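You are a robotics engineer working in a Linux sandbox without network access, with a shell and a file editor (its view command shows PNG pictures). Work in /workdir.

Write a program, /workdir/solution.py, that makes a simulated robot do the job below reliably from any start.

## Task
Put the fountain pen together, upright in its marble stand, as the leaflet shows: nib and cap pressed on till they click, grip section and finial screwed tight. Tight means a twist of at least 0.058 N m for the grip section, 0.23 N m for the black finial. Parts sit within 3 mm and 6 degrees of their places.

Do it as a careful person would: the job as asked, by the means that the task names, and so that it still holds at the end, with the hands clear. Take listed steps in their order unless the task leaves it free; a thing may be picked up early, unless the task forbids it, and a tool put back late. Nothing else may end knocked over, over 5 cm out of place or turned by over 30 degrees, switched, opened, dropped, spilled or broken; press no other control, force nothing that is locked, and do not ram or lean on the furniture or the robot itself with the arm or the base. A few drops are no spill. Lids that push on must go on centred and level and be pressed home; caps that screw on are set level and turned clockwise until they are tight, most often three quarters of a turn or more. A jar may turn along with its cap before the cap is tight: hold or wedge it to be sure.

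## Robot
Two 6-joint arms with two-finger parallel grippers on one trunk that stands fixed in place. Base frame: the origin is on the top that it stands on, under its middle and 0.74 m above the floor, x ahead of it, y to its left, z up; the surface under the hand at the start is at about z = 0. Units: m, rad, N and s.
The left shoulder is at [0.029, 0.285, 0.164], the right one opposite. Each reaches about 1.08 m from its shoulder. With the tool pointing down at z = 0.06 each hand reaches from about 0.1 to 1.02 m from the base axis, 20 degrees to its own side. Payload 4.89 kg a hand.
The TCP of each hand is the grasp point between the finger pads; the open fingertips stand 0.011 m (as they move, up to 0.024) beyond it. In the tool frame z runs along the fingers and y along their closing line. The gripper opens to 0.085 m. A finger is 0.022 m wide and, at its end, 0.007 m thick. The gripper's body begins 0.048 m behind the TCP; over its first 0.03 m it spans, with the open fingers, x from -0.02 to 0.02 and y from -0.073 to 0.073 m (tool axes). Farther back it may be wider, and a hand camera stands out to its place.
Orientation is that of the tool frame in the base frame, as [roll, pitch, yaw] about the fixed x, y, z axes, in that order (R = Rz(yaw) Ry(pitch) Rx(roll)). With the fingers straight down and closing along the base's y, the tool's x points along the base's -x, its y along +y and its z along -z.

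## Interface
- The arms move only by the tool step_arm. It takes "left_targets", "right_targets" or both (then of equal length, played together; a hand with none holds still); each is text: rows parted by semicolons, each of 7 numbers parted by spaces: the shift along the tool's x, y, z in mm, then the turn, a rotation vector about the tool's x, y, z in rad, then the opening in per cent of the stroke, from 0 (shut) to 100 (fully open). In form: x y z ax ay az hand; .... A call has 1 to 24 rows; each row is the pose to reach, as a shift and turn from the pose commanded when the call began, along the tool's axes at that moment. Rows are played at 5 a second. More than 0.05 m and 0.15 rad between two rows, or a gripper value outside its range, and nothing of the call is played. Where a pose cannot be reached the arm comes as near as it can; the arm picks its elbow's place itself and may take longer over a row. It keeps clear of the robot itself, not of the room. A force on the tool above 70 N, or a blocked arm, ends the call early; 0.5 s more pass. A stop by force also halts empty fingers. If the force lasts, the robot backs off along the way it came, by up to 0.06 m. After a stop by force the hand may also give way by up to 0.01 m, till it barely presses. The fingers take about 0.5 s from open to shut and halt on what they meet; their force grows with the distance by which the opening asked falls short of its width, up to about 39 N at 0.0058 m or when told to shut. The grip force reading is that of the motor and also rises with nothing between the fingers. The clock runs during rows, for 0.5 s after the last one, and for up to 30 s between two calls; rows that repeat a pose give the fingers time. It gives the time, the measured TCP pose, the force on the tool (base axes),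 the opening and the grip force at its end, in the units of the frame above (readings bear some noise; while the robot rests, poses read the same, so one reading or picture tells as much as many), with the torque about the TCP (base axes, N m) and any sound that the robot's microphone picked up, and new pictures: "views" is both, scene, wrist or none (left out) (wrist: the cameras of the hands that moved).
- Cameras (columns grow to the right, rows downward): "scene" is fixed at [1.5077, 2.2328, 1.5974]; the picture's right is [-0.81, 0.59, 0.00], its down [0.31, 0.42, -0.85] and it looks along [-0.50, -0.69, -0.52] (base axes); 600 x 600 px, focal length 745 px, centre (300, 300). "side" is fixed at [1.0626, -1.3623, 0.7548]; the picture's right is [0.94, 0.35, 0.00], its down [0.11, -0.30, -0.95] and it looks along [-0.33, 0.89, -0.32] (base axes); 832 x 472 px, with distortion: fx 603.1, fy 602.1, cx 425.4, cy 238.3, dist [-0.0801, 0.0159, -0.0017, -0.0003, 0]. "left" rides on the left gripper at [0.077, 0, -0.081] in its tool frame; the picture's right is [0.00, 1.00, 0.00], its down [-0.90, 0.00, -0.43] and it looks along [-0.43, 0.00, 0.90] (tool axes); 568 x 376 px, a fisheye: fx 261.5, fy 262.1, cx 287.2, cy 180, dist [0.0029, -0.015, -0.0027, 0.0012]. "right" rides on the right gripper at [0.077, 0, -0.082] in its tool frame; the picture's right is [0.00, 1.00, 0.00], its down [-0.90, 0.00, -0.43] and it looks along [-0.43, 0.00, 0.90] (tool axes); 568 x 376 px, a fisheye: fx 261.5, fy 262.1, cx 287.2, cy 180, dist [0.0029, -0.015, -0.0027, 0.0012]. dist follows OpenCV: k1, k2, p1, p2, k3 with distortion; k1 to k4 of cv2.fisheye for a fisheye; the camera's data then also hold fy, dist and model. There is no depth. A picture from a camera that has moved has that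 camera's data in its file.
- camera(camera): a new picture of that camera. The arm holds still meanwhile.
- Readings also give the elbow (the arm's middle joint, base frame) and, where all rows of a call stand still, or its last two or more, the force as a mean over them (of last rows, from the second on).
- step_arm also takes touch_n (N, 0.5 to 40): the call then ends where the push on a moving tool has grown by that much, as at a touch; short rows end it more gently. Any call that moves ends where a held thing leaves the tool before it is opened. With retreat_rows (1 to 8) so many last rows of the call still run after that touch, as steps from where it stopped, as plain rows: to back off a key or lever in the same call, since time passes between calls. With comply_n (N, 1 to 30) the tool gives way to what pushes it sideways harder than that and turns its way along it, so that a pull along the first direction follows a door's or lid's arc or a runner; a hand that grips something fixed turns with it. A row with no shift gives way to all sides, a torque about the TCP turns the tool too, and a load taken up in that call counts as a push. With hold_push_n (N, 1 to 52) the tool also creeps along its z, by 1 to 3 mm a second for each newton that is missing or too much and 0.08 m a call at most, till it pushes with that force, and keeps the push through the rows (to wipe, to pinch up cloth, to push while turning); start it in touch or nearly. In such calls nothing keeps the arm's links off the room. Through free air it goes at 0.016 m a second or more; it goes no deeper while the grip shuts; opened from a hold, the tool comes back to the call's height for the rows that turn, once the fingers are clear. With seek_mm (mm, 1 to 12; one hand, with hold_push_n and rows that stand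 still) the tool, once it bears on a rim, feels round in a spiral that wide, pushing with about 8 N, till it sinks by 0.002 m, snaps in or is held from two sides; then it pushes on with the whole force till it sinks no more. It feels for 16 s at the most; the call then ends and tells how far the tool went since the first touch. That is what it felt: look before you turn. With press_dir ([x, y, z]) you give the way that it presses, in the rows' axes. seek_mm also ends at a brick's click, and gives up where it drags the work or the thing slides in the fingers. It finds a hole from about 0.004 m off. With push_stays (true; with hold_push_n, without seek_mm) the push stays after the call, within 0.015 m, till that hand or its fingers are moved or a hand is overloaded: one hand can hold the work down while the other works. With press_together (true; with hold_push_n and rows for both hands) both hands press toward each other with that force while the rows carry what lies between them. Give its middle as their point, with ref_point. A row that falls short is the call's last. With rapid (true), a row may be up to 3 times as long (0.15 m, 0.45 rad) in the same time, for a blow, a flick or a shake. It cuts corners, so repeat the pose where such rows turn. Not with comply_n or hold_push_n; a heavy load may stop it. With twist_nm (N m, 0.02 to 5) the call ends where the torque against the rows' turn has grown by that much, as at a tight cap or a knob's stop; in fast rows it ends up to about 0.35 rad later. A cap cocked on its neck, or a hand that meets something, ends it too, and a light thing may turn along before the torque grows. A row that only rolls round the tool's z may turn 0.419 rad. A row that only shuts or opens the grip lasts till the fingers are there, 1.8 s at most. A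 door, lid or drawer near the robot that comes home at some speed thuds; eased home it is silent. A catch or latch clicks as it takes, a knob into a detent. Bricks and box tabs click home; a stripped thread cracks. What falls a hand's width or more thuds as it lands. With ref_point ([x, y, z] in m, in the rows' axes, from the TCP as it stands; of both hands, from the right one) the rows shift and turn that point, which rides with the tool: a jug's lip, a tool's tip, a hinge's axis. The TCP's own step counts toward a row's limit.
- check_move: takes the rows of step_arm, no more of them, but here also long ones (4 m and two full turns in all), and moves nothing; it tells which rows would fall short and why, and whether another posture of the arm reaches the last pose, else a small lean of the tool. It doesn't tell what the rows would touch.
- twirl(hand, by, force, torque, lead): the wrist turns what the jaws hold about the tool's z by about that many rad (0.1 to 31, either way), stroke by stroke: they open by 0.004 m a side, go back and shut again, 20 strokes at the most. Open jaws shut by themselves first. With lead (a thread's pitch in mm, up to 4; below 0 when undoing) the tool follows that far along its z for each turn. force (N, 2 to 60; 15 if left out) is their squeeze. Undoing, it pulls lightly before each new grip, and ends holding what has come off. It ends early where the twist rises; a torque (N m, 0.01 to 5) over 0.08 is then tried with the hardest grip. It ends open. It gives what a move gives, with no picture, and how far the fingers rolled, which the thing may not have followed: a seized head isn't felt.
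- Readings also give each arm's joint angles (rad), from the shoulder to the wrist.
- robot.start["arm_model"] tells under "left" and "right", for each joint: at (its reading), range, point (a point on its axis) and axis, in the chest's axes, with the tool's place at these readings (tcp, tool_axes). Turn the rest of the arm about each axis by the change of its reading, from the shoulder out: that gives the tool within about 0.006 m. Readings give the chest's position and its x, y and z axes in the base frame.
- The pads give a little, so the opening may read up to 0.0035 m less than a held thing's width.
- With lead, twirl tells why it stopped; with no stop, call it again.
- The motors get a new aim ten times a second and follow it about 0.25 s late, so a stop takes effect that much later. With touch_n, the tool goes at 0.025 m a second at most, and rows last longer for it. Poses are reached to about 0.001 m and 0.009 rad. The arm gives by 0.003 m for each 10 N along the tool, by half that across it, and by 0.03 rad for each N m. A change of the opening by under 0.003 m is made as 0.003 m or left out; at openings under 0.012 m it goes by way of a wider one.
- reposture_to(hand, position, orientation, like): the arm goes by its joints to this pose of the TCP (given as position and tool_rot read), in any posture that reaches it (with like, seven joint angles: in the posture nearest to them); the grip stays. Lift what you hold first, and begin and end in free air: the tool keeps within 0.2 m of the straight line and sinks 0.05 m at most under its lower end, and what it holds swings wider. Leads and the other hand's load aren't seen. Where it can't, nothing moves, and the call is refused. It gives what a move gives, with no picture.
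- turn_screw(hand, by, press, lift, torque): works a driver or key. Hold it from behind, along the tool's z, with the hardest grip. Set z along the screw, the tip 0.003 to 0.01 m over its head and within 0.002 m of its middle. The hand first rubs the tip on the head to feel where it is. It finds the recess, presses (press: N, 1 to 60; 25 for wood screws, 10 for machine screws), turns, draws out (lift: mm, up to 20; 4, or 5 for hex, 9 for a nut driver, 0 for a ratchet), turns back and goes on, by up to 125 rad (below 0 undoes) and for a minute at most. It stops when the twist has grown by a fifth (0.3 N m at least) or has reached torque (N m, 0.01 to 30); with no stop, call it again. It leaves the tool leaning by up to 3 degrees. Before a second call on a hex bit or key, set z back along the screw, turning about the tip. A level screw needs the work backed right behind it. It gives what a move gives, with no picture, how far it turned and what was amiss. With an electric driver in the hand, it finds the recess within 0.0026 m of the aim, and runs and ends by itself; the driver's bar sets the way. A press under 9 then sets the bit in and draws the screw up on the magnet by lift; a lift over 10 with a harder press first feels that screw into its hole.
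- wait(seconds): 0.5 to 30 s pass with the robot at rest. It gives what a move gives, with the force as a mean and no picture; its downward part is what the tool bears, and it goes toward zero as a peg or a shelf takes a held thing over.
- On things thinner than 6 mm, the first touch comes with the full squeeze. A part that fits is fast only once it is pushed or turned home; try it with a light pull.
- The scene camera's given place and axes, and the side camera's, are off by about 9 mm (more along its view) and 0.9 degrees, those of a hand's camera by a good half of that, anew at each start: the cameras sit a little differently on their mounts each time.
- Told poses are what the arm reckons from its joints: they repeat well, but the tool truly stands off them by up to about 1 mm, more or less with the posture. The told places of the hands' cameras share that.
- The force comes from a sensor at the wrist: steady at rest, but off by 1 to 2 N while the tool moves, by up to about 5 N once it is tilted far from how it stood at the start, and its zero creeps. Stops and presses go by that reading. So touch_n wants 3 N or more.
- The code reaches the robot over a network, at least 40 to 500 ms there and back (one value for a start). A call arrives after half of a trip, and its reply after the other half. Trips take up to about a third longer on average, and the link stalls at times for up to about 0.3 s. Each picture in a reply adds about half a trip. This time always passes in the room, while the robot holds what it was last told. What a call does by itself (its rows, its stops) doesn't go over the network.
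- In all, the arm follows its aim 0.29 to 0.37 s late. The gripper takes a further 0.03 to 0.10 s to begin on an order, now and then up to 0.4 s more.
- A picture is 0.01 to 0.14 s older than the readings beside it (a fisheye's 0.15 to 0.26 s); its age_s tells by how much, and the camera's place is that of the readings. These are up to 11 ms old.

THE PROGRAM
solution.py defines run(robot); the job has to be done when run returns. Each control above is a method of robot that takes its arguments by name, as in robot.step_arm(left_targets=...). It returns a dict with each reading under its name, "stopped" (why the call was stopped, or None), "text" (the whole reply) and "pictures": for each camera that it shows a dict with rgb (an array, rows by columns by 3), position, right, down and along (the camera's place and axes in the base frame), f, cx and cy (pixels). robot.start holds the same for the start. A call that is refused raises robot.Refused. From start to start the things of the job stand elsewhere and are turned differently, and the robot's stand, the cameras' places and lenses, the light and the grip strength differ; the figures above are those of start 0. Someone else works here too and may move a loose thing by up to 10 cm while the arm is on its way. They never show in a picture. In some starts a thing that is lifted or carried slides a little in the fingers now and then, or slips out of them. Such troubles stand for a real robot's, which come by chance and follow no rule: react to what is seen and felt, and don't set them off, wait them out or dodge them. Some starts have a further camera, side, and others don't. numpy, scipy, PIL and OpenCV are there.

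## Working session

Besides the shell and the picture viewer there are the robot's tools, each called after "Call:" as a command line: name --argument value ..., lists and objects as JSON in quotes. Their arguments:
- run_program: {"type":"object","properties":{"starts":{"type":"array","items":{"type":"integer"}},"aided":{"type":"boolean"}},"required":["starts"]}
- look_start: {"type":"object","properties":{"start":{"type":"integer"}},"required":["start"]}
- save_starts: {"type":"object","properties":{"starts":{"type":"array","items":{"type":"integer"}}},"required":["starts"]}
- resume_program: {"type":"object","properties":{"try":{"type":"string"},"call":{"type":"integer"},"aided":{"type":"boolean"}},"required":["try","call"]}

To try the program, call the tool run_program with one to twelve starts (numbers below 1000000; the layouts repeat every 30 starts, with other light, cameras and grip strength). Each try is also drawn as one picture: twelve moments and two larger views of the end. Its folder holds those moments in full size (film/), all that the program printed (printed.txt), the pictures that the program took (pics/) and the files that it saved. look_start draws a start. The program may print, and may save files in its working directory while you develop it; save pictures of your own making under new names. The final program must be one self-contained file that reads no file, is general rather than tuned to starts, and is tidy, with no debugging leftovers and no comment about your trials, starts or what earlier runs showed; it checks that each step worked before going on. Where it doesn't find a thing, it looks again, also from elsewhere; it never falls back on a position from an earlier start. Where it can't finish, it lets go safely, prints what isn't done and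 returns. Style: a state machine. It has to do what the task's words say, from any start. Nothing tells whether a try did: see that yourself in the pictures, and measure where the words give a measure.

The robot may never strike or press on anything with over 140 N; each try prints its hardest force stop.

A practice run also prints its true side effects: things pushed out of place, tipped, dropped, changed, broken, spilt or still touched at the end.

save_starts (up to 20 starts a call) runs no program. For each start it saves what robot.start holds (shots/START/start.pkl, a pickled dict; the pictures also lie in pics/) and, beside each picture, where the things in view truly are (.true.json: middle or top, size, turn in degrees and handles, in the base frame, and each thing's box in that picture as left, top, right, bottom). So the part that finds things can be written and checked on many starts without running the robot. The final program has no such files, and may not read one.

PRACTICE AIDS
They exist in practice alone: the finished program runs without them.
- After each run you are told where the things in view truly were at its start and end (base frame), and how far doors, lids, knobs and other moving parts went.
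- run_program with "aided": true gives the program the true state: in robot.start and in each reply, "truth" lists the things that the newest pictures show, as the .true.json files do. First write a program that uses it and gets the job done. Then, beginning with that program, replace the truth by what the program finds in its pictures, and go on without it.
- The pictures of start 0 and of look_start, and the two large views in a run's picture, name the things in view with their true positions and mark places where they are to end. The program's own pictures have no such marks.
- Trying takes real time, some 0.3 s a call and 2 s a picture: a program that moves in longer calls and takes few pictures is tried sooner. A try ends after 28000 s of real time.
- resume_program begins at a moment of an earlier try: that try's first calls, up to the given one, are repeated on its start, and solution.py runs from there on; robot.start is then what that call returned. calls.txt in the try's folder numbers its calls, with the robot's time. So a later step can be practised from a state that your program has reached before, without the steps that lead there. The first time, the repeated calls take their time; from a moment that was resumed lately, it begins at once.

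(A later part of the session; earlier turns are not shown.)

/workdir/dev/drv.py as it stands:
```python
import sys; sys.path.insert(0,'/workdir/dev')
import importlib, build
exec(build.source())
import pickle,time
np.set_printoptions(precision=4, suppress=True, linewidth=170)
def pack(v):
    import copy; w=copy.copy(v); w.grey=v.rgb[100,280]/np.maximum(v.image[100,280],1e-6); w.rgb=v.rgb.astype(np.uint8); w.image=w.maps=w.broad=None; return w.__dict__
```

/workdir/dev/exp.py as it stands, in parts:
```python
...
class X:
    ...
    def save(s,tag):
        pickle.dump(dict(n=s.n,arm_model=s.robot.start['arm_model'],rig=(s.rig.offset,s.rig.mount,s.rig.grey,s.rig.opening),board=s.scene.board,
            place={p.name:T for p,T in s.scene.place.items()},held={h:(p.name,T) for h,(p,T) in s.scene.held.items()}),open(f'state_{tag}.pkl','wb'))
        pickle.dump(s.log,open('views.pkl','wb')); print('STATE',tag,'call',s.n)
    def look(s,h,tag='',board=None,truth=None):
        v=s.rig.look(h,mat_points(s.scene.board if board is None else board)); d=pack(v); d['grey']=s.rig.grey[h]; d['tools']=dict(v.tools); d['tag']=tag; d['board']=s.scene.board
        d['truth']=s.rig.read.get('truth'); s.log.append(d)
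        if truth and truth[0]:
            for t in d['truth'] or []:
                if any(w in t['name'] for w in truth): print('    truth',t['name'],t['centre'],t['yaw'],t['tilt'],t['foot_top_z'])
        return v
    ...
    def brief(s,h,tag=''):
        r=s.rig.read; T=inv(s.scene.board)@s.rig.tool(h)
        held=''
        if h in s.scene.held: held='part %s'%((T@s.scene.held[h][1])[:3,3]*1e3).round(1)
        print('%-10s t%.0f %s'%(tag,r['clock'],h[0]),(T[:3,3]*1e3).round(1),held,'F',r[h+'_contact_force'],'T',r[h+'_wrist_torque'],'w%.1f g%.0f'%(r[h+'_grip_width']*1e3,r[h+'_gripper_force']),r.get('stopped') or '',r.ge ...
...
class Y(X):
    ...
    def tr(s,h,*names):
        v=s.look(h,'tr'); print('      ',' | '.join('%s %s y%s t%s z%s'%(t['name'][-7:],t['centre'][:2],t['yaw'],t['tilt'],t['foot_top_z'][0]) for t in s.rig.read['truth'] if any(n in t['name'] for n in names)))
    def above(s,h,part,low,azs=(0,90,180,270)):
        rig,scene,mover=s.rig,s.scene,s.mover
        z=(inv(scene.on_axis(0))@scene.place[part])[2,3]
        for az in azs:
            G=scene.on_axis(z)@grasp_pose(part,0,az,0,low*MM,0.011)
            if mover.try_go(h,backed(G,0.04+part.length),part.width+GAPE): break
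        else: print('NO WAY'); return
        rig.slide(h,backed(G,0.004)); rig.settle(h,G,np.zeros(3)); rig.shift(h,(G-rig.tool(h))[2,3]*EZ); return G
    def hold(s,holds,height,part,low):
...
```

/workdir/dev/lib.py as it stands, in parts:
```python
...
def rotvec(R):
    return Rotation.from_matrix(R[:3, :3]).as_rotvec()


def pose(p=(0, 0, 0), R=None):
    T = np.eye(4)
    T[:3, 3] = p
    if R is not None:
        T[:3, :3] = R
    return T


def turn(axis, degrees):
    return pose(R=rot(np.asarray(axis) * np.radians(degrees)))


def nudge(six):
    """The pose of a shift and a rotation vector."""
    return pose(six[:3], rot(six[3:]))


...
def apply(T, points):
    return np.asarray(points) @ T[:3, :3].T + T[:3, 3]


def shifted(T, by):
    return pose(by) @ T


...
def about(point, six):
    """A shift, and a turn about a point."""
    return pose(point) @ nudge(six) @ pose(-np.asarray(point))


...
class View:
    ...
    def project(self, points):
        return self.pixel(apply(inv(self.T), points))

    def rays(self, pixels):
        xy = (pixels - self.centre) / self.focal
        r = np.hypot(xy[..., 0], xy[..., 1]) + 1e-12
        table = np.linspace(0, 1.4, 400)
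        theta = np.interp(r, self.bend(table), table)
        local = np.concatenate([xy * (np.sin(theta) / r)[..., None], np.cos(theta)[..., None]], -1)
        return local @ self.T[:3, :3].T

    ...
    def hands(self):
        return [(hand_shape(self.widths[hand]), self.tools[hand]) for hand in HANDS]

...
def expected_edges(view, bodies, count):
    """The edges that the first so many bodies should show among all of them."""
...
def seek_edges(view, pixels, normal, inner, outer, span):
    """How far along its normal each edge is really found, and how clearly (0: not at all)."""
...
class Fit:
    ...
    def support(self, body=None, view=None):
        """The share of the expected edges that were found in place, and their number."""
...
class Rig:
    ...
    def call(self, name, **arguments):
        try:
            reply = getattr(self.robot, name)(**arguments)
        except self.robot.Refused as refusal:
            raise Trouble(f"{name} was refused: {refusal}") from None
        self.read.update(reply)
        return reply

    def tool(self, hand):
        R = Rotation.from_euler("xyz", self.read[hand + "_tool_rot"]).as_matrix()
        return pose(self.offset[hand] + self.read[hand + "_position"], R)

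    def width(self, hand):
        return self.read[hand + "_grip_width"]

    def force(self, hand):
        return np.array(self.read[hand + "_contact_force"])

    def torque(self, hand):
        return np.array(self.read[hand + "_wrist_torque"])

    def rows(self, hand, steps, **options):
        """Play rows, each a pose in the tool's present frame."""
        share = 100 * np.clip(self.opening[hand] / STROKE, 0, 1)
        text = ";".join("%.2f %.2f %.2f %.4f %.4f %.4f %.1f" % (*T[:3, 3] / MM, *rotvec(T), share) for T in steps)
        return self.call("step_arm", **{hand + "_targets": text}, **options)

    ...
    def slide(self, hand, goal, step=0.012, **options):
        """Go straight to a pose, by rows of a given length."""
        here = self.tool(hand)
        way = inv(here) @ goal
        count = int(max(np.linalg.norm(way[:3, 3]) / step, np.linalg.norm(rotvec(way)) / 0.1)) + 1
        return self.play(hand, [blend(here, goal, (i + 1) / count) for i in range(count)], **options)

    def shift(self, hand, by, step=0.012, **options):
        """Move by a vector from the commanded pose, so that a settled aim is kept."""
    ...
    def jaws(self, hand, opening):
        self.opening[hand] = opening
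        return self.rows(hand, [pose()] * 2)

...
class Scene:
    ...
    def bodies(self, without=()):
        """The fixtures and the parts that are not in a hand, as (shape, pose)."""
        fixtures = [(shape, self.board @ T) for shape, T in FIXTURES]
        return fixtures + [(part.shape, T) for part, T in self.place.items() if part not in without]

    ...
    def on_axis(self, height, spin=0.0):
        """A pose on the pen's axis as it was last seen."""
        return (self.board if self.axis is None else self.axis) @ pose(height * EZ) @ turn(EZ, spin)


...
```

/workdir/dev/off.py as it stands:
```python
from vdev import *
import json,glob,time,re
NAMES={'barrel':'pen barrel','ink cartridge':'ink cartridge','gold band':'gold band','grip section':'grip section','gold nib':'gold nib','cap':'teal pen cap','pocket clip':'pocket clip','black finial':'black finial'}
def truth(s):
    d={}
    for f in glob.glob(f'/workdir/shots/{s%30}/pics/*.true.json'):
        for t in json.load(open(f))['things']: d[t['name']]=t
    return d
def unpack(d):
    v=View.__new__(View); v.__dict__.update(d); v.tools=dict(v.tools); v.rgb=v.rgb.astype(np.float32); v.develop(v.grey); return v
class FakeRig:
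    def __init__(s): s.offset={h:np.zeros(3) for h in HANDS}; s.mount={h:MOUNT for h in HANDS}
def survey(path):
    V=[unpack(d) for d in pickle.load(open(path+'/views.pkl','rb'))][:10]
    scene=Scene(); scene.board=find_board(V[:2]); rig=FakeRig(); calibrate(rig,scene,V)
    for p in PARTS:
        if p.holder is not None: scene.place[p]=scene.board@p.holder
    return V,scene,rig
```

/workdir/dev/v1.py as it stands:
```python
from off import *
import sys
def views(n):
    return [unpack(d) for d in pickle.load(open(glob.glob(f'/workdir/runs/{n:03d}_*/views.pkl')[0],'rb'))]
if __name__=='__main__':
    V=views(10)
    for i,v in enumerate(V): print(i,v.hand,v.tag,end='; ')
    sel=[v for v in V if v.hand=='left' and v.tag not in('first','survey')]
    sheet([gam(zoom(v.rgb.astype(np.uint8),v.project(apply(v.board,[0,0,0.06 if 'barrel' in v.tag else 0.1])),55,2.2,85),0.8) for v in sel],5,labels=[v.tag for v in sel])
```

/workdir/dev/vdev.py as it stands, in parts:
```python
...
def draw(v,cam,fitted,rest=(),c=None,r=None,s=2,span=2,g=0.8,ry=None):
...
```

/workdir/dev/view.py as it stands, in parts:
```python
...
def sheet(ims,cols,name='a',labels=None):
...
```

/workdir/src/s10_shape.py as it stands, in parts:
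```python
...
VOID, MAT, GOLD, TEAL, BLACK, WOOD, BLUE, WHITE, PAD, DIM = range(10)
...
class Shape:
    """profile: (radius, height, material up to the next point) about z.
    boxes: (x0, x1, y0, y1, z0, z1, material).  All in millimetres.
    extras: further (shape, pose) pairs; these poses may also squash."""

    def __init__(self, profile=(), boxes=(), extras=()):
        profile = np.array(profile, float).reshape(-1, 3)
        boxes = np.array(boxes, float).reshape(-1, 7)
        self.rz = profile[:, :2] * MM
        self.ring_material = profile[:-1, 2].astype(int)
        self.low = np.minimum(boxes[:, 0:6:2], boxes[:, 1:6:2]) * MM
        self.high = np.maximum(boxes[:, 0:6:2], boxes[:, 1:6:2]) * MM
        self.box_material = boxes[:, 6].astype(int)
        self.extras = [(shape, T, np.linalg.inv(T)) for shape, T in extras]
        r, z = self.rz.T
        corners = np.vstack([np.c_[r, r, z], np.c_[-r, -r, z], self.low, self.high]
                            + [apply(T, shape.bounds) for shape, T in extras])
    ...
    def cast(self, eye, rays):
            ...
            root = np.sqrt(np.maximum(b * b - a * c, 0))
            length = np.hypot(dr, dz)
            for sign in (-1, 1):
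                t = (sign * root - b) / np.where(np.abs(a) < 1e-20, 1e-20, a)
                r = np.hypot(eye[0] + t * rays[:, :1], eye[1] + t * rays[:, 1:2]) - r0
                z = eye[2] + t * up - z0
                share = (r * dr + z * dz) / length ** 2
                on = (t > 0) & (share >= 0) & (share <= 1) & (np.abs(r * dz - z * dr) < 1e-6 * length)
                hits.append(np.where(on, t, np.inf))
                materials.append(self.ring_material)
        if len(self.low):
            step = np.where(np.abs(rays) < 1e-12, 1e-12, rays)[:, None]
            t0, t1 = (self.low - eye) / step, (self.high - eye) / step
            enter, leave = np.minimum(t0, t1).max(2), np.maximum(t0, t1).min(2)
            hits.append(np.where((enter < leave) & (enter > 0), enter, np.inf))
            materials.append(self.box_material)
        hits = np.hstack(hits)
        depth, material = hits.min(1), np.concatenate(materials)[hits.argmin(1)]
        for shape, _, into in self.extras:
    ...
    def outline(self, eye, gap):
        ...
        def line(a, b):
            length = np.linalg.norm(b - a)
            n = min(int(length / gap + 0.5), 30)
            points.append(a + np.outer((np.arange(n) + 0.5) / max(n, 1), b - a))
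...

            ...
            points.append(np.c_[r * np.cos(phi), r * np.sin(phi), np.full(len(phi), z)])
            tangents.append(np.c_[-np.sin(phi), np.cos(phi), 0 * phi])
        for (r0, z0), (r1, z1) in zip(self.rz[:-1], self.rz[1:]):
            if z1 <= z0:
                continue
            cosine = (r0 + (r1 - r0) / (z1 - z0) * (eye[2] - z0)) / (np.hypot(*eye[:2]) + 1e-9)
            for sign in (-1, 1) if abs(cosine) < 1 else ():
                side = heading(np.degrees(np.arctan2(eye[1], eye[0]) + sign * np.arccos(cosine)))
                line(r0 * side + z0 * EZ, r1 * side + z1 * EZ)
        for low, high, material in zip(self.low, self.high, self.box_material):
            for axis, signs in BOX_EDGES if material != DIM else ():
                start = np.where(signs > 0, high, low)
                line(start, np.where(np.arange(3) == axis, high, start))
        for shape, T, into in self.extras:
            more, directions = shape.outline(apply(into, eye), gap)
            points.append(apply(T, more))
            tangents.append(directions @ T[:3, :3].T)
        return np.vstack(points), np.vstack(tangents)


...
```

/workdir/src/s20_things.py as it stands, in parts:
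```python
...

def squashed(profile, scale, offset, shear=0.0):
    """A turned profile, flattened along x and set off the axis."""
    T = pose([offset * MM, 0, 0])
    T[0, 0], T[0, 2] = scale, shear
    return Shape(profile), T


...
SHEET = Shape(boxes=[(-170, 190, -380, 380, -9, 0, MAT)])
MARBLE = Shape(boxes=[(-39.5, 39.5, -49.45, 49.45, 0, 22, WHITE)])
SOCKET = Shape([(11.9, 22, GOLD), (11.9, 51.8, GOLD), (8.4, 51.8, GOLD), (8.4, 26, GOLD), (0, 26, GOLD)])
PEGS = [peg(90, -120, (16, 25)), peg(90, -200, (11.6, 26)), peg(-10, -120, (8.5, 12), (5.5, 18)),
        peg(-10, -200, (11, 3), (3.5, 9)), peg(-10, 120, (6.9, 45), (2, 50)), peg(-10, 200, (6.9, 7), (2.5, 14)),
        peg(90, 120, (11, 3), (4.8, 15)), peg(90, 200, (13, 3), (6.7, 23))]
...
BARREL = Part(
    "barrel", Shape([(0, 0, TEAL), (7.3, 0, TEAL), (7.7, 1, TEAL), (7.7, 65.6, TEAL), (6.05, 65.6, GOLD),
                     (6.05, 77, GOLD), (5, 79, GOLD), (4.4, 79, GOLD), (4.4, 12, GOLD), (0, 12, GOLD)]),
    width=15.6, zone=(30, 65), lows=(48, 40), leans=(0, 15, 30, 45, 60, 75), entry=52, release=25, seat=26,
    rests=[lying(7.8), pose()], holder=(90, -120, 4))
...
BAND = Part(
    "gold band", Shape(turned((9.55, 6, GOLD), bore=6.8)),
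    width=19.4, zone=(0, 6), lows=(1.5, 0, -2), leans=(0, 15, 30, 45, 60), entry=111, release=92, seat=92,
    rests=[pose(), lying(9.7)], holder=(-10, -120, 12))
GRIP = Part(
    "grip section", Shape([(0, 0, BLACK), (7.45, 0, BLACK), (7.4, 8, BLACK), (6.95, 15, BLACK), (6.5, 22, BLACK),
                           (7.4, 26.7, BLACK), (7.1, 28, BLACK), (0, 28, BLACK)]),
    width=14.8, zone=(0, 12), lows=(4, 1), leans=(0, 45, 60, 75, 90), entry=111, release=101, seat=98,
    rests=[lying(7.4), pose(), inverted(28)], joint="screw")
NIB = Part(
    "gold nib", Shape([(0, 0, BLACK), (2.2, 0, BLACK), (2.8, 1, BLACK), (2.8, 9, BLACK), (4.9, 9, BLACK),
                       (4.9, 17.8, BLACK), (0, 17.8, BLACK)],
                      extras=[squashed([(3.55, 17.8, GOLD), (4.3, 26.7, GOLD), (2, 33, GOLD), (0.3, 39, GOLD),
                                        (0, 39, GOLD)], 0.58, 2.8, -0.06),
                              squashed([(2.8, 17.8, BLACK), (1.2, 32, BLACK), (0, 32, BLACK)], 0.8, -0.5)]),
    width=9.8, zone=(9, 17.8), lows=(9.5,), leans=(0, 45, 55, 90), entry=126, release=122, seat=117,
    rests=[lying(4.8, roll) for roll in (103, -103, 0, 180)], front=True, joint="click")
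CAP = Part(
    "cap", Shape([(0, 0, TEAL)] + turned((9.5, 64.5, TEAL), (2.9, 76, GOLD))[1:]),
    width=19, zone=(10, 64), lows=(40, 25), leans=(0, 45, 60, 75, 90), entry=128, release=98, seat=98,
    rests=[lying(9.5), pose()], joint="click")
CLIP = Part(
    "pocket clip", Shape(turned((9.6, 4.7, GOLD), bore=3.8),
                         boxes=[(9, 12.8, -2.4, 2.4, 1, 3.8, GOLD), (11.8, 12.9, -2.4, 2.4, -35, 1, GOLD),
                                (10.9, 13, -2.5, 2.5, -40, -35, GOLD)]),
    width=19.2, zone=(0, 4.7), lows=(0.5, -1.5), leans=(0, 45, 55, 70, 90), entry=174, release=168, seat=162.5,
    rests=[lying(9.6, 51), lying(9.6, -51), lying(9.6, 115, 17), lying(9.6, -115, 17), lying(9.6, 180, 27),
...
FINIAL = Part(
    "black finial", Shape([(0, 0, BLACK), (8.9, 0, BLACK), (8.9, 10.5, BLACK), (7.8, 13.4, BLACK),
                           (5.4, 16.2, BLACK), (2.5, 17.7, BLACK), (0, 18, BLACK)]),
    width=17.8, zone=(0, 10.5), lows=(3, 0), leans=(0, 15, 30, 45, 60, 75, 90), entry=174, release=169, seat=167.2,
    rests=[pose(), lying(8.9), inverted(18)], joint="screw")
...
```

View /workdir/tmp/a.png

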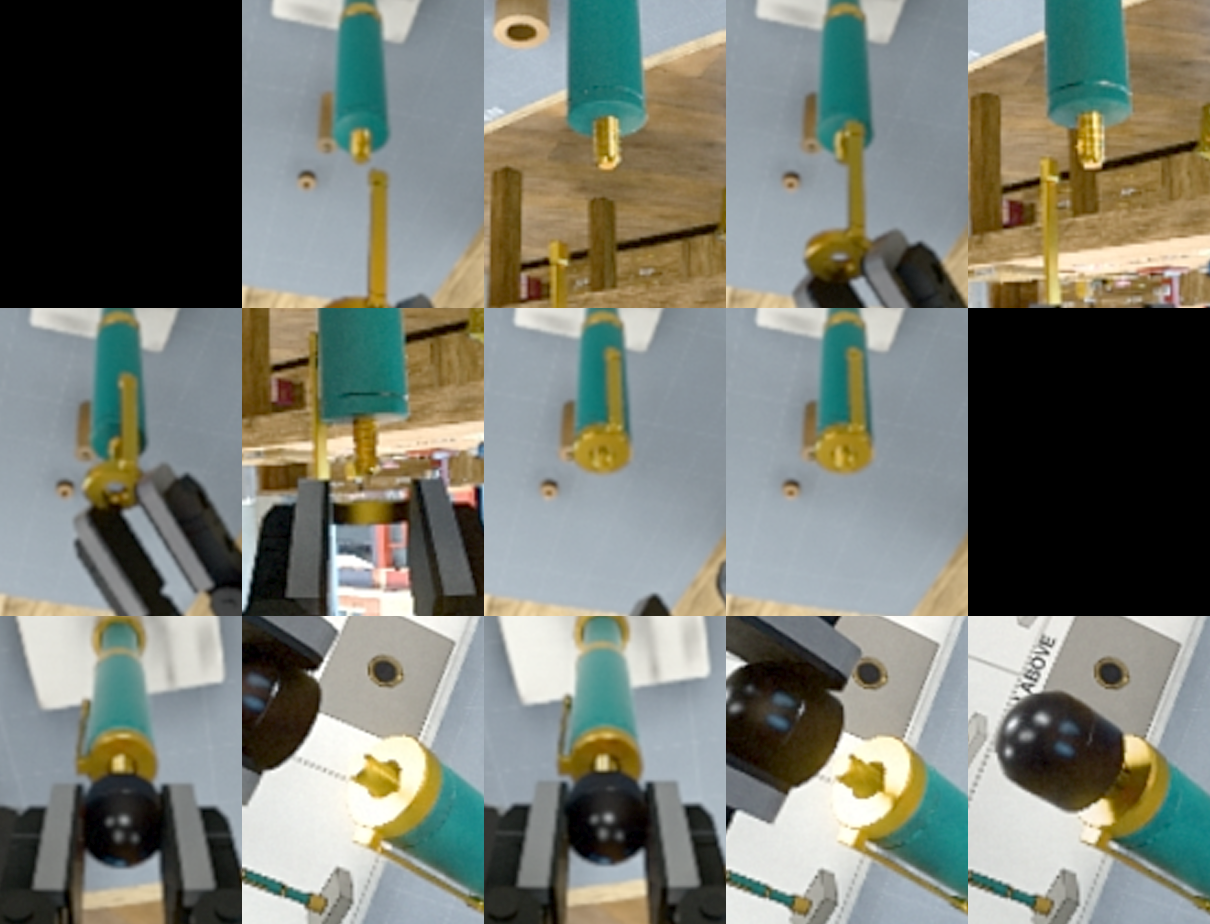

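```bash
cd /workdir
cat > solution.py <<'E'
exec(open('/workdir/dev/exp.py').read())
def run(robot):
    x=Y(robot,(21,'finial_in')); rig,scene,mover=x.rig,x.scene,x.mover; B=scene.board
    scene.place[CLIP]=scene.on_axis(CLIP.seat,-96)
    h,o,arc=x.hold(CAP,0.109,FINIAL,3); x.tr(o,'finial','clip','cap')
    G=x.above(h,FINIAL,3,azs=(arc[0],)); x.brief(h,'above'); x.save('held')
    stroke=min(arc[1],170); n=int(stroke/20)+1; total=0
    for k in range(30):
        rig.jaws(h,0); T0=rig.tool(h); t0=rig.torque(h)[2]
        r=rig.rows(h,[pose([0,0,0.0004*j/n])@turn(EZ,stroke*j/n) for j in range(1,n+1)],twist_nm=0.1)
        d=np.degrees(rotvec(inv(T0)@rig.tool(h))[2]); total+=d
        print('%d %.0f Tz %.2f Fz %.1f z %.1f'%(k,total,rig.torque(h)[2]-t0,rig.force(h)[2],(rig.tool(h)[2,3]-B[2,3])*1e3),(r['stopped'] or '')[:20],end='')
        if k%3==0 or r['stopped']: x.tr(o,'finial','clip','cap')
        else: print()
        rig.jaws(h,FINIAL.width+GAPE); rig.rows(h,[turn(EZ,-d*j/n) for j in range(1,n+1)])
        if r['stopped']: break
    x.save('snug')
    for k in range(6):
        rig.jaws(h,0); T0=rig.tool(h); t0=rig.torque(h)[2]
        r=rig.rows(h,[turn(EZ,2*j) for j in range(1,8)]+[turn(EZ,14)]*3)
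        print('Tz %.2f'%(rig.torque(h)[2]-t0),end=''); x.tr(o,'finial','clip','cap')
E
```

```text
(no output)
```

Call:
resume_program --try "021_start0" --call 459 --aided true

```text
start 0: the program ran to its end; ended at 919 s after 106 calls; force stops 0; side effects: fp band is still touched; fp cap is still touched; fp finial is still touched; picture: runs/022_start0/film.png
truly, at the start (base frame, m): pen barrel middle [0.595, -0.12, 0.053], turned 90.0 degrees; ink cartridge middle [0.595, -0.2, 0.05], turned 90.0 degrees; gold band middle [0.495, -0.12, 0.024], turned 90.0 degrees; pocket clip middle [0.532, -0.096, 0.018], turned 49.0 degrees; grip section middle [0.581, 0.011, 0.016], turned 90.0 degrees; gold nib middle [0.428, 0.156, 0.014], turned 37.0 degrees; teal pen cap middle [0.525, 0.235, 0.019], turned 142.0 degrees; black finial middle [0.622, 0.122, 0.018], turned -46.0 degrees; marble pen stand middle [0.505, 0.0, 0.035], turned 90.0 degrees; fountain pen board middle [0.515, 0.0, 0.03], turned 90.0 degrees; fountain pen leaflet middle [0.239, 0.0, 0.133], turned 90.0 degrees
truly, at the end (base frame, m): pen barrel middle [0.505, 0.0, 0.075], turned 128.0 degrees; gold band middle [0.505, 0.0, 0.104], turned 127.0 degrees; pocket clip middle [0.504, -0.001, 0.154], turned -11.0 degrees; teal pen cap middle [0.505, 0.0, 0.145], turned 157.0 degrees; black finial middle [0.504, -0.001, 0.185], turned -63.0 degrees; marble pen stand middle [0.506, 0.0, 0.035], turned 90.0 degrees; fountain pen board middle [0.515, 0.0, 0.03], turned 90.0 degrees; fountain pen leaflet middle [0.239, 0.0, 0.133], turned 90.0 degrees; stamp carousel board middle [0.5, 0.0, -0.239], turned 90.0 degrees
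-0.002] y-7.0 t0 z0.131 | pen cap [0.505, 0.0] y160.0 t0 z0.107 |  finial [0.505, 0.0] y-56.0 t0 z0.182
above      t773 r [  0.   -0.1 200.3]  F [0.6, 0.7, 0.1] T [-0.12, 0.11, -0.01] w27.3 g0  
STATE held call 472
0 130 Tz 0.05 Fz 0.0 z 200.2        et clip [0.504, -0.002] y-7.0 t0 z0.131 | pen cap [0.505, 0.0] y159.0 t0 z0.107 |  finial [0.504, 0.0] y174.0 t0 z0.182
1 260 Tz -0.01 Fz 0.5 z 200.3 
2 390 Tz -0.01 Fz 0.2 z 200.0 
3 520 Tz 0.01 Fz 0.2 z 199.0        et clip [0.504, -0.001] y-8.0 t1 z0.131 | pen cap [0.505, 0.0] y159.0 t1 z0.107 |  finial [0.504, 0.0] y143.0 t1 z0.181
4 650 Tz 0.02 Fz 0.4 z 199.1 
5 780 Tz 0.01 Fz -0.1 z 198.8 
6 911 Tz 0.00 Fz 0.5 z 197.9        et clip [0.504, -0.001] y-8.0 t1 z0.131 | pen cap [0.505, 0.0] y158.0 t1 z0.107 |  finial [0.504, 0.0] y113.0 t1 z0.179
7 1041 Tz 0.01 Fz -0.3 z 197.5 
8 1171 Tz -0.01 Fz 0.7 z 197.6 
9 1301 Tz 0.03 Fz 0.3 z 196.9        et clip [0.504, -0.001] y-8.0 t1 z0.131 | pen cap [0.505, 0.0] y158.0 t1 z0.107 |  finial [0.504, 0.0] y82.0 t1 z0.178
10 1431 Tz 0.03 Fz 0.6 z 196.4 
11 1561 Tz 0.01 Fz 0.5 z 195.8 
12 1691 Tz 0.01 Fz 0.3 z 195.3        et clip [0.504, -0.001] y-8.0 t1 z0.131 | pen cap [0.505, 0.0] y158.0 t1 z0.107 |  finial [0.504, 0.0] y52.0 t1 z0.177
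13 1821 Tz 0.01 Fz -0.4 z 195.4 
14 1951 Tz 0.03 Fz 0.1 z 194.8 
15 2081 Tz -0.02 Fz 0.8 z 194.3        et clip [0.504, -0.001] y-8.0 t1 z0.131 | pen cap [0.505, 0.0] y158.0 t1 z0.107 |  finial [0.504, 0.0] y22.0 t1 z0.176
16 2134 Tz -0.16 Fz -0.1 z 194.1 stopped in row 5 (ri       et clip [0.505, -0.002] y-8.0 t1 z0.131 | pen cap [0.505, 0.0] y158.0 t1 z0.107 |  finial [0.504, -0.001] y-33.0 t1 z0.176
STATE snug call 547
Tz 0.19       et clip [0.504, -0.001] y-9.0 t1 z0.131 | pen cap [0.505, 0.0] y157.0 t1 z0.107 |  finial [0.504, -0.001] y-44.0 t1 z0.176
Tz 0.17       et clip [0.504, -0.002] y-10.0 t1 z0.131 | pen cap [0.505, 0.0] y157.0 t1 z0.107 |  finial [0.504, -0.001] y-51.0 t1 z0.176
Tz 0.05       et clip [0.504, -0.002] y-10.0 t1 z0.131 | pen cap [0.505, 0.0] y157.0 t1 z0.107 |  finial [0.504, -0.001] y-52.0 t1 z0.176
Tz 0.17       et clip [0.504, -0.001] y-11.0 t1 z0.131 | pen cap [0.505, 0.0] y157.0 t1 z0.107 |  finial [0.504, -0.001] y-62.0 t1 z0.176
Tz 0.04       et clip [0.504, -0.001] y-11.0 t1 z0.131 | pen cap [0.505, 0.0] y157.0 t1 z0.107 |  finial [0.504, -0.001] y-62.0 t1 z0.176
Tz 0.09       et clip [0.504, -0.001] y-11.0 t1 z0.131 | pen cap [0.505, 0.0] y157.0 t1 z0.107 |  finial [0.504, -0.001] y-63.0 t1 z0.176
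```

```bash
cd /workdir
cat > solution.py <<'E'
exec(open('/workdir/dev/exp.py').read())
def run(robot):
    x=Y(robot,(22,'snug')); rig,scene,mover=x.rig,x.scene,x.mover; B=scene.board
    h,o='right','left'
    if rig.width(h)<0.022: h,o=o,h
    def tq(n=3):
        out=[]
        for i in range(n):
            rig.call('wait',seconds=0.5)
            out.append([rig.torque(k)[2]+np.cross(rig.tool(k)[:3,3]-B[:3,3],rig.force(k))[2] for k in (h,o)])
        return np.array(out)
    z=tq(6); print('zero',z.T.round(2).tolist()); z=z.mean(0)
    rig.jaws(h,0); print('shut',(tq()-z).T.round(2).tolist(),end=''); x.tr(o,'finial','cap')
    for k in range(10):
        r=rig.rows(h,[turn(EZ,2*j) for j in range(1,4)]+[turn(EZ,6)]*2)
        print('+6 %.2f'%(rig.torque(h)[2]-z[0]),(tq(2)-z).T.round(2).tolist(),end=''); x.tr(o,'finial','cap')
    rig.jaws(h,FINIAL.width+GAPE); print('open',(tq(3)-z).T.round(2).tolist(),end=''); x.tr(o,'finial','cap')
    rig.rows(h,[turn(EZ,-20*j) for j in range(1,4)])
    r=rig.call('twirl',hand=h,by=0.8,force=60,torque=0.3); print([l for l in r['text'].splitlines() if not l.startswith(('left','right','chest','clock'))]); x.tr(o,'finial','cap')
E
```

```text
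(no output)
```

Call:
resume_program --try "022_start0" --call 547 --aided true

```text
start 0: the program ran to its end; ended at 960 s after 59 calls; force stops 0; side effects: fp band is still touched; fp cap is still touched; picture: runs/023_start0/film.png
truly, at the start (base frame, m): pen barrel middle [0.595, -0.12, 0.053], turned 90.0 degrees; ink cartridge middle [0.595, -0.2, 0.05], turned 90.0 degrees; gold band middle [0.495, -0.12, 0.024], turned 90.0 degrees; pocket clip middle [0.532, -0.096, 0.018], turned 49.0 degrees; grip section middle [0.581, 0.011, 0.016], turned 90.0 degrees; gold nib middle [0.428, 0.156, 0.014], turned 37.0 degrees; teal pen cap middle [0.525, 0.235, 0.019], turned 142.0 degrees; black finial middle [0.622, 0.122, 0.018], turned -46.0 degrees; marble pen stand middle [0.505, 0.0, 0.035], turned 90.0 degrees; fountain pen board middle [0.515, 0.0, 0.03], turned 90.0 degrees; fountain pen leaflet middle [0.239, 0.0, 0.133], turned 90.0 degrees
truly, at the end (base frame, m): pen barrel middle [0.505, 0.0, 0.075], turned 128.0 degrees; gold band middle [0.505, 0.0, 0.104], turned 127.0 degrees; pocket clip middle [0.505, -0.001, 0.154], turned -12.0 degrees; teal pen cap middle [0.505, 0.0, 0.145], turned 157.0 degrees; black finial middle [0.505, 0.0, 0.185], turned -63.0 degrees; marble pen stand middle [0.506, 0.0, 0.035], turned 90.0 degrees; fountain pen board middle [0.515, 0.0, 0.03], turned 90.0 degrees; fountain pen leaflet middle [0.239, 0.0, 0.133], turned 90.0 degrees; stamp carousel board middle [0.5, 0.0, -0.239], turned 90.0 degrees
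zero [[0.02, 0.01, 0.02, 0.01, 0.01, 0.01], [-0.09, -0.09, -0.1, -0.08, -0.08, -0.1]]
shut [[-0.0, -0.04, -0.04], [0.02, -0.01, 0.01]]       pen cap [0.505, 0.0] y158.0 t1 z0.107 |  finial [0.505, -0.001] y-32.0 t1 z0.176
+6 0.05 [[0.06, 0.06], [-0.1, -0.15]]       pen cap [0.505, 0.0] y157.0 t1 z0.107 |  finial [0.505, 0.0] y-37.0 t1 z0.176
+6 0.19 [[0.16, 0.09], [-0.16, -0.11]]       pen cap [0.505, 0.0] y157.0 t1 z0.107 |  finial [0.504, -0.001] y-42.0 t1 z0.176
+6 0.19 [[0.15, 0.13], [-0.17, -0.15]]       pen cap [0.505, 0.0] y157.0 t1 z0.107 |  finial [0.504, -0.001] y-47.0 t1 z0.176
+6 0.18 [[0.03, 0.01], [-0.08, -0.05]]       pen cap [0.505, 0.0] y157.0 t1 z0.107 |  finial [0.504, -0.001] y-50.0 t1 z0.176
+6 0.12 [[-0.09, -0.06], [0.1, 0.03]]       pen cap [0.505, 0.0] y157.0 t1 z0.107 |  finial [0.504, -0.001] y-50.0 t1 z0.176
+6 0.17 [[0.09, -0.0], [-0.09, -0.01]]       pen cap [0.505, 0.0] y157.0 t1 z0.107 |  finial [0.504, -0.001] y-50.0 t1 z0.176
+6 0.23 [[0.15, 0.05], [-0.22, -0.08]]       pen cap [0.505, 0.0] y157.0 t1 z0.107 |  finial [0.504, -0.001] y-51.0 t1 z0.176
+6 0.23 [[0.19, 0.11], [-0.23, -0.19]]       pen cap [0.505, 0.0] y157.0 t1 z0.107 |  finial [0.504, -0.001] y-56.0 t1 z0.176
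+6 0.34 [[0.27, 0.17], [-0.32, -0.2]]       pen cap [0.504, 0.0] y157.0 t1 z0.107 |  finial [0.504, -0.001] y-61.0 t1 z0.176
+6 0.32 [[0.26, 0.21], [-0.28, -0.24]]       pen cap [0.505, 0.0] y157.0 t1 z0.107 |  finial [0.504, -0.001] y-63.0 t1 z0.176
open [[0.02, 0.01, 0.01], [-0.01, 0.02, -0.04]]       pen cap [0.505, 0.0] y157.0 t1 z0.107 |  finial [0.504, -0.001] y-62.0 t1 z0.176
   >> fingers rolled: 0.803 ['fingers rolled', 'strokes']
   >> strokes: 1 ['fingers rolled', 'strokes']
['fingers rolled: 0.803', 'strokes: 1']
       pen cap [0.505, 0.0] y157.0 t1 z0.107 |  finial [0.505, 0.0] y-63.0 t1 z0.176
```

```bash
cd /workdir
cat > solution.py <<'E'
exec(open('/workdir/dev/exp.py').read())
def run(robot):
    x=Y(robot,(19,'nib_in')); rig,scene,mover=x.rig,x.scene,x.mover; B=scene.board
    h,o='left','right'
    rig.slide(o,rig.tool(o)@MOUNT@turn(EX,8)@inv(MOUNT))
    G=x.above(h,NIB,10,azs=(0,))
    for k in range(10):
        rig.shift(h,0.036*EZ); x.look(h,'top'); x.look(o,'side',truth=['nib']); rig.shift(h,-0.036*EZ)
        rig.jaws(h,0); print(rig.width(h),end=' '); rig.rows(h,[turn(EZ,12*j) for j in range(1,4)]); rig.jaws(h,NIB.width+GAPE); rig.rows(h,[turn(EZ,-12*j) for j in range(1,4)])
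    x.save('spins')
E
```

```text
(no output)
```

Call:
resume_program --try "019_start0" --call 300 --aided true

```text
start 0: the program ran to its end; ended at 597 s after 89 calls; force stops 0; side effects: none; picture: runs/024_start0/film.png
truly, at the start (base frame, m): pen barrel middle [0.595, -0.12, 0.053], turned 90.0 degrees; ink cartridge middle [0.595, -0.2, 0.05], turned 90.0 degrees; gold band middle [0.495, -0.12, 0.024], turned 90.0 degrees; pocket clip middle [0.532, -0.096, 0.018], turned 49.0 degrees; grip section middle [0.581, 0.011, 0.016], turned 90.0 degrees; gold nib middle [0.428, 0.156, 0.014], turned 37.0 degrees; teal pen cap middle [0.525, 0.235, 0.019], turned 142.0 degrees; black finial middle [0.622, 0.122, 0.018], turned -46.0 degrees; marble pen stand middle [0.505, 0.0, 0.035], turned 90.0 degrees; fountain pen board middle [0.515, 0.0, 0.03], turned 90.0 degrees; fountain pen leaflet middle [0.239, 0.0, 0.133], turned 90.0 degrees
truly, at the end (base frame, m): pen barrel middle [0.506, -0.001, 0.075], turned 91.0 degrees; gold band middle [0.505, -0.001, 0.104], turned 90.0 degrees; pocket clip middle [0.532, -0.096, 0.018], turned 49.0 degrees; grip section middle [0.506, -0.001, 0.121], turned 77.0 degrees; gold nib middle [0.505, 0.0, 0.147], turned 84.0 degrees; teal pen cap middle [0.525, 0.235, 0.019], turned 142.0 degrees; black finial middle [0.622, 0.122, 0.018], turned -46.0 degrees; marble pen stand middle [0.506, -0.001, 0.035], turned 90.0 degrees; fountain pen board middle [0.515, 0.0, 0.03], turned 90.0 degrees; fountain pen leaflet middle [0.239, 0.0, 0.133], turned 90.0 degrees; stamp carousel board middle [0.5, 0.0, -0.239], turned 90.0 degrees
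    truth gold nib [0.505, -0.001, 0.147] 82.0 0 [0.127, 0.166]
0.0105     truth gold nib [0.505, 0.0, 0.147] 46.0 0 [0.127, 0.166]
0.0105     truth gold nib [0.505, -0.001, 0.147] 10.0 0 [0.127, 0.166]
0.01     truth gold nib [0.505, 0.0, 0.147] -26.0 0 [0.127, 0.166]
0.0105     truth gold nib [0.505, 0.0, 0.147] -61.0 0 [0.127, 0.166]
0.0105     truth gold nib [0.505, 0.0, 0.147] -97.0 0 [0.127, 0.166]
0.0105     truth gold nib [0.505, 0.0, 0.147] -133.0 0 [0.127, 0.166]
0.0105     truth gold nib [0.505, 0.0, 0.147] -169.0 0 [0.127, 0.166]
0.01     truth gold nib [0.506, 0.0, 0.147] 156.0 0 [0.127, 0.166]
0.0105     truth gold nib [0.505, 0.0, 0.147] 120.0 0 [0.127, 0.166]
0.0105 STATE spins call 389
```

```bash
cd /workdir/dev;  cat > v5.py <<'E'
from v1 import *
V=views(24)
ims=[];lab=[]
for tag in ('side','top'):
  for v in V:
    if v.tag==tag:
        c=apply(v.board,[0,0,0.144]); p=v.project(c); q=v.project(c+0.01*EZ)-p
        a=np.degrees(np.arctan2(q[0],-q[1])); M=cv2.getRotationMatrix2D(tuple(p),a,3.6); M[:,2]+=[57,(200 if tag=='side' else 100)]-p
        ims.append(gam(cv2.warpAffine(v.rgb.astype(np.uint8),M,(114,340),flags=cv2.INTER_CUBIC),0.7)); lab.append([t['yaw']-90 for t in v.truth if 'nib' in t['name']])
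v=V[1]; print(apply(inv(v.board),v.T[:3,3]))
sheet(ims,10,labels=lab)
E
python v5.py
```

```text
[ 0.0639 -0.0708  0.166 ]
```

View /workdir/tmp/a.png

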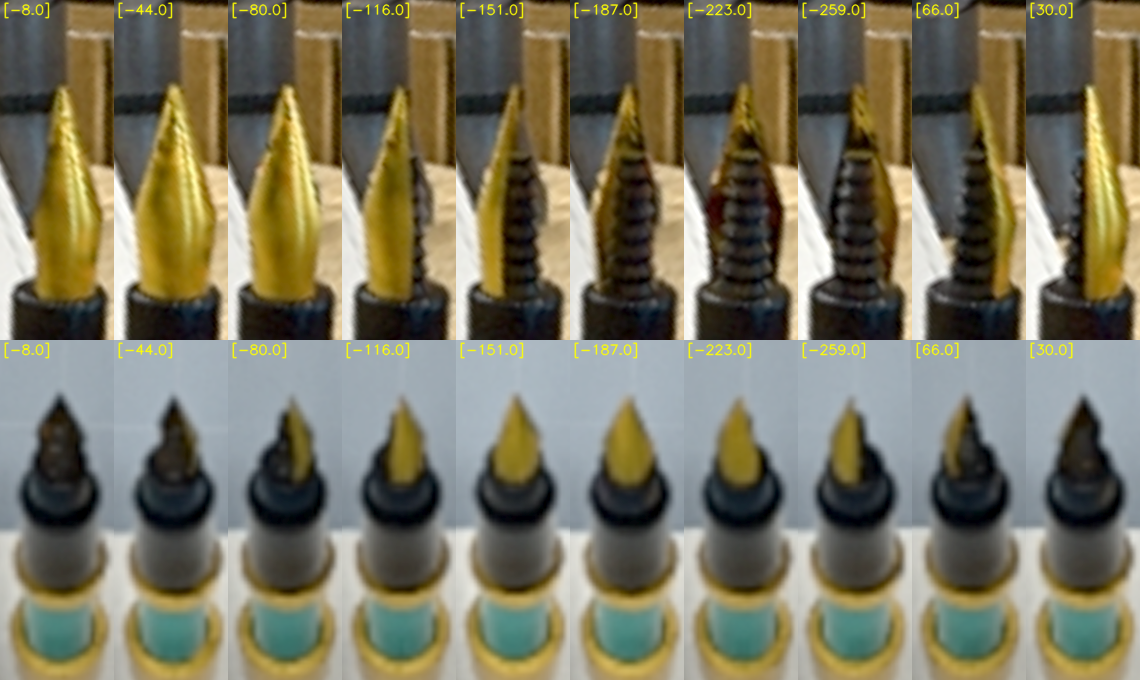

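```bash
cd /workdir && python - <<'E'
p='src/s10_shape.py'; s=open(p).read()
s=s.replace('''    extras: further (shape, pose) pairs; these poses may also squash."""

    def __init__(self, profile=(), boxes=(), extras=()):
''','''    extras: further (shape, pose) pairs; these poses may also squash.
    shell: only the half of the profile toward x is there, and it is dark inside."""

    def __init__(self, profile=(), boxes=(), extras=(), shell=False):
        self.shell = shell
''')
s=s.replace('''                hits.append(np.where(on, t, np.inf))
                materials.append(self.ring_material)
''','''                if self.shell:
                    on &= eye[0] + t * rays[:, :1] > 0
                hits.append(np.where(on, t, np.inf))
                materials.append(np.where(self.shell and sign > 0, BLACK, self.ring_material))
''')
s=s.replace('''                line(r0 * side + z0 * EZ, r1 * side + z1 * EZ)
''','''                line(r0 * side + z0 * EZ, r1 * side + z1 * EZ)
            for side in (EY, -EY) if self.shell else ():
                line(r0 * side + z0 * EZ, r1 * side + z1 * EZ)
''')
open(p,'w').write(s)
p='src/s20_things.py'; s=open(p).read()
s=s.replace("def squashed(profile, scale, offset, shear=0.0):","def squashed(profile, scale, offset, shear=0.0, shell=False):").replace("return Shape(profile), T","return Shape(profile, shell=shell), T")
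open(p,'w').write(s)
E
cd dev; cat > n1.py <<'E'
from v1 import *
from scipy.optimize import least_squares,minimize
V=[v for v in views(24) if v.tag in('side','top')]
base=[(0, 0, BLACK), (2.2, 0, BLACK), (2.8, 1, BLACK), (2.8, 9, BLACK), (4.9, 9, BLACK),(4.9, 17.8, BLACK), (0, 17.8, BLACK)]
def nib(p):
    r0,r1,z1,r2,zt,sc,off,sh,f0,f1,fz,fo=p
    return Shape(base,extras=[squashed([(r0,17.8,GOLD),(r1,z1,GOLD),(r2,33,GOLD),(0.2,zt,GOLD)],sc,off,sh,True),squashed([(f0,17.8,BLACK),(f1,fz,BLACK),(0,fz,BLACK)],1,fo)])
p0=np.array([3.35,4.2,26,2.3,39,0.87,0.3,0,2.9,2.0,31,-0.7])
spins=[[t['yaw']-90 for t in v.truth if 'nib' in t['name']][0] for v in V]
def fitpose(v,shape,spin,ss):
    B=v.board; T0=B@pose([0,0,0.118])@turn(EZ,spin)
    def model(x):
        cam=shifted(v.T,x[:3]); T=about(apply(T0,0.009*EZ),[0,0,0,x[3],x[4],0])@T0@pose(R=rot(x[5]*EZ))
        return [(cam,[(shape,T),(GRIP.shape,B@pose([0,0,0.098])),(BAND.shape,B@pose([0,0,0.092])),(BARREL.shape,B@pose([0,0,0.026]))],[(SOCKET,B),(MARBLE,B),(SHEET,B)]+v.hands())]
    f=Fit([v],model,[0.002]*3+[0.015,0.015,ss],(6,4,3,2,2,2)); return f,model(f.x)[0]
if __name__=='__main__':
  p=p0
  for it in range(2):
    M=[fitpose(v,nib(p),s,1e-4)[1] for v,s in zip(V,spins)]
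    def cost(p):
        sh=nib(p); tot=0;n=0
        for v,(cam,fit,rest) in zip(V,M):
            if v.tag=='top' and it==0: continue
            kept,v.T=v.T,cam
            o,loc,pix,nn,i,ou=expected_edges(v,[(sh,fit[0][1])]+fit[1:2]+rest[2:3],1)
            k=loc[:,2]>0.018
            f,cl=seek_edges(v,pix[k],nn[k],i[k],ou[k],2.5); v.T=kept
            tot+=(cl*np.exp(-(f/0.8)**2)).sum(); n+=k.sum()
        return -tot/n
    sc=np.array([.2,.2,.7,.2,.7,.06,.3,.015,.3,.3,1,.3])
    best=cost(p)
    for step in (1,1,0.5,0.5):
        for j in range(len(p)):
            for sg in (1,-1):
                while True:
                    q=p.copy(); q[j]+=sg*step*sc[j]; c=cost(q)
                    if c<best-1e-3: best,p=c,q
                    else: break
    print(best,p.round(3).tolist())
  for d in (0,15,-15):
    print(d,[round(np.degrees(fitpose(v,nib(p),s+d,0.3)[0].x[5])+d) for v,s in zip(V,spins) if v.tag=='side'],[round(np.degrees(fitpose(v,nib(p),s+d,0.3)[0].x[5])+d) for v,s in zip(V,spins) if v.tag=='top'])
  ims=[]
  for v,s in zip(V,spins):
    if v.tag=='side': f,m=fitpose(v,nib(p),s,1e-4); ims.append(draw(v,m[0],m[1][:1],m[1][1:]+m[2],apply(v.board,[0,0,0.143]),35,3.2))
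  sheet(ims,5)
E
time python n1.py
```

```text
-0.5637445534585729 [3.45, 4.2, 26.0, 2.1, 38.65, 0.87, 0.3, 0.0, 2.9, 2.0, 30.0, -0.7]
-0.6661533602996523 [3.45, 4.1, 25.65, 2.0, 38.65, 0.9, 0.3, 0.0, 2.75, 1.25, 29.0, -0.1]
0 [2, -3, -3, -4, -5, -2, 4, 1, 4, 3] [-2, -5, 3, 0, 1, -5, -2, -2, 1, 9]
15 [3, 7, 9, -4, -5, -3, 10, 11, 5, 4] [15, -1, 6, 1, 6, 5, 2, -1, 2, 13]
-15 [0, -13, -5, -4, -6, -4, -7, -3, 3, 3] [-12, -7, 0, -2, -8, -11, -5, -3, -1, -14]
real	0m25.871s
user	0m25.861s
sys	0m0.180s
```

View /workdir/tmp/a.png

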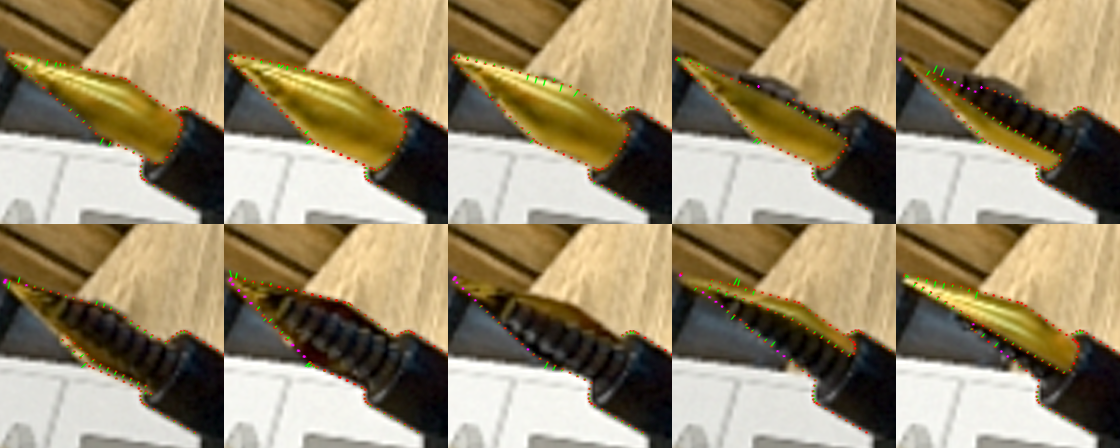

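```bash
cd /workdir && python - <<'E'
p='src/s20_things.py'; s=open(p).read()
a=s.index("                      extras=[squashed([(3.55"); b=s.index("    width=9.8")
s=s[:a]+'''                      extras=[squashed([(3.45, 17.8, GOLD), (4.15, 25.8, GOLD), (2.05, 33, GOLD), (0.2, 38.7, GOLD)],
                                       0.83, 0.55, shell=True),
                              squashed([(2.8, 17.8, BLACK), (1.7, 31, BLACK), (0, 31, BLACK)], 1.0, -0.4)]),
'''+s[b:]
s=s.replace('''def squashed(profile, scale, offset, shear=0.0, shell=False):''','''def squashed(profile, scale, offset, shell=False):''').replace("T[0, 0], T[0, 2] = scale, shear","T[0, 0] = scale")
open(p,'w').write(s)
E
cd dev; cat > n2.py <<'E'
from n1 import *
for d in (0,15,-15):
    print(d,[round(np.degrees(fitpose(v,NIB.shape,s+d,0.3)[0].x[5])+d) for v,s in zip(V,spins) if v.tag=='side'],[round(np.degrees(fitpose(v,NIB.shape,s+d,0.3)[0].x[5])+d) for v,s in zip(V,spins) if v.tag=='top'])
W=views(20)+views(21)+views(22)+views(23)
sel=[v for v in views(20) if v.tag in('cap on',)]+[v for v in views(21) if v.tag in('pocket clip on','black finial on')][::2]+[v for v in views(21) if v.tag=='pocket clip over'][3:4]+views(23)[-1:]+views(22)[:1]
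ims=[]
for v in sel:
    B=v.board; bodies=[(p.shape,B@pose(p.seat*EZ)) for p in (CAP,BAND,BARREL)]
    names=[t['name'] for t in v.truth if abs(t['centre'][0]-0.505)<0.01 and abs(t['centre'][1])<0.01 and t['tilt']<3]
    if 'pocket clip' in names and v.tag!='pocket clip over': bodies.append((CLIP.shape,B@pose(CLIP.seat*EZ)@turn(EZ,-97)))
    if 'black finial' in names: bodies.append((FINIAL.shape,B@pose((0.167 if v.tag=='tr' else 0.173)*EZ)))
    def model(x):
        A=about(apply(B,0.04*EZ),[0,0,0,x[6],x[7],0])
        return [(v.T@nudge(x[:6]),[(s,A@T@pose(z*EZ)) for (s,T),z in zip(bodies,x[8:])]+[(SOCKET,B),(MARBLE,B)]+[(s,B@T) for s,T in PEGS],[(SHEET,B)]+v.hands())]
    f=Fit([v],model,[0.001]*3+[0.003]*3+[0.01]*2+[0.002,0.0002,0.0002,0.002,0.002][:len(bodies)],(8,6,4,3,2,2)); m=model(f.x)[0]
    print(v.tag,(f.x[8:]*1e3).round(2),(f.spread[8:]*1e3).round(2),[round(f.support(i)[0],2) for i in range(len(bodies))])
    ims.append(draw(v,m[0],m[1],m[2],apply(B,[0,0,0.15]),85,2.2))
sheet(ims,4)
E
python n2.py
```

```text
0 [0, -5, -1, -2, -2, -2, 4, 3, 1, 0] [0, -3, -2, -3, -3, -5, -1, 1, 1, 9]
15 [2, 6, 2, -1, -2, 2, 9, 11, 2, 0] [14, 1, 0, -2, 3, 4, 2, 3, 2, 14]
-15 [-3, -13, -3, -2, -3, -7, -2, 0, 0, -1] [-10, -5, -4, -5, -10, -11, -3, 0, -1, -7]Traceback (most recent call last):
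  File "/workdir/dev/n2.py", line 4, in <module>
    W=views(20)+views(21)+views(22)+views(23)
                                    ~~~~~^^^^
  File "/workdir/dev/v1.py", line 4, in views
    return [unpack(d) for d in pickle.load(open(glob.glob(f'/workdir/runs/{n:03d}_*/views.pkl')[0],'rb'))]
                                                ~~~~~~~~~~~~~~~~~~~~~~~~~~~~~~~~~~~~~~~~~~~~~~~^^^
IndexError: list index out of range
```

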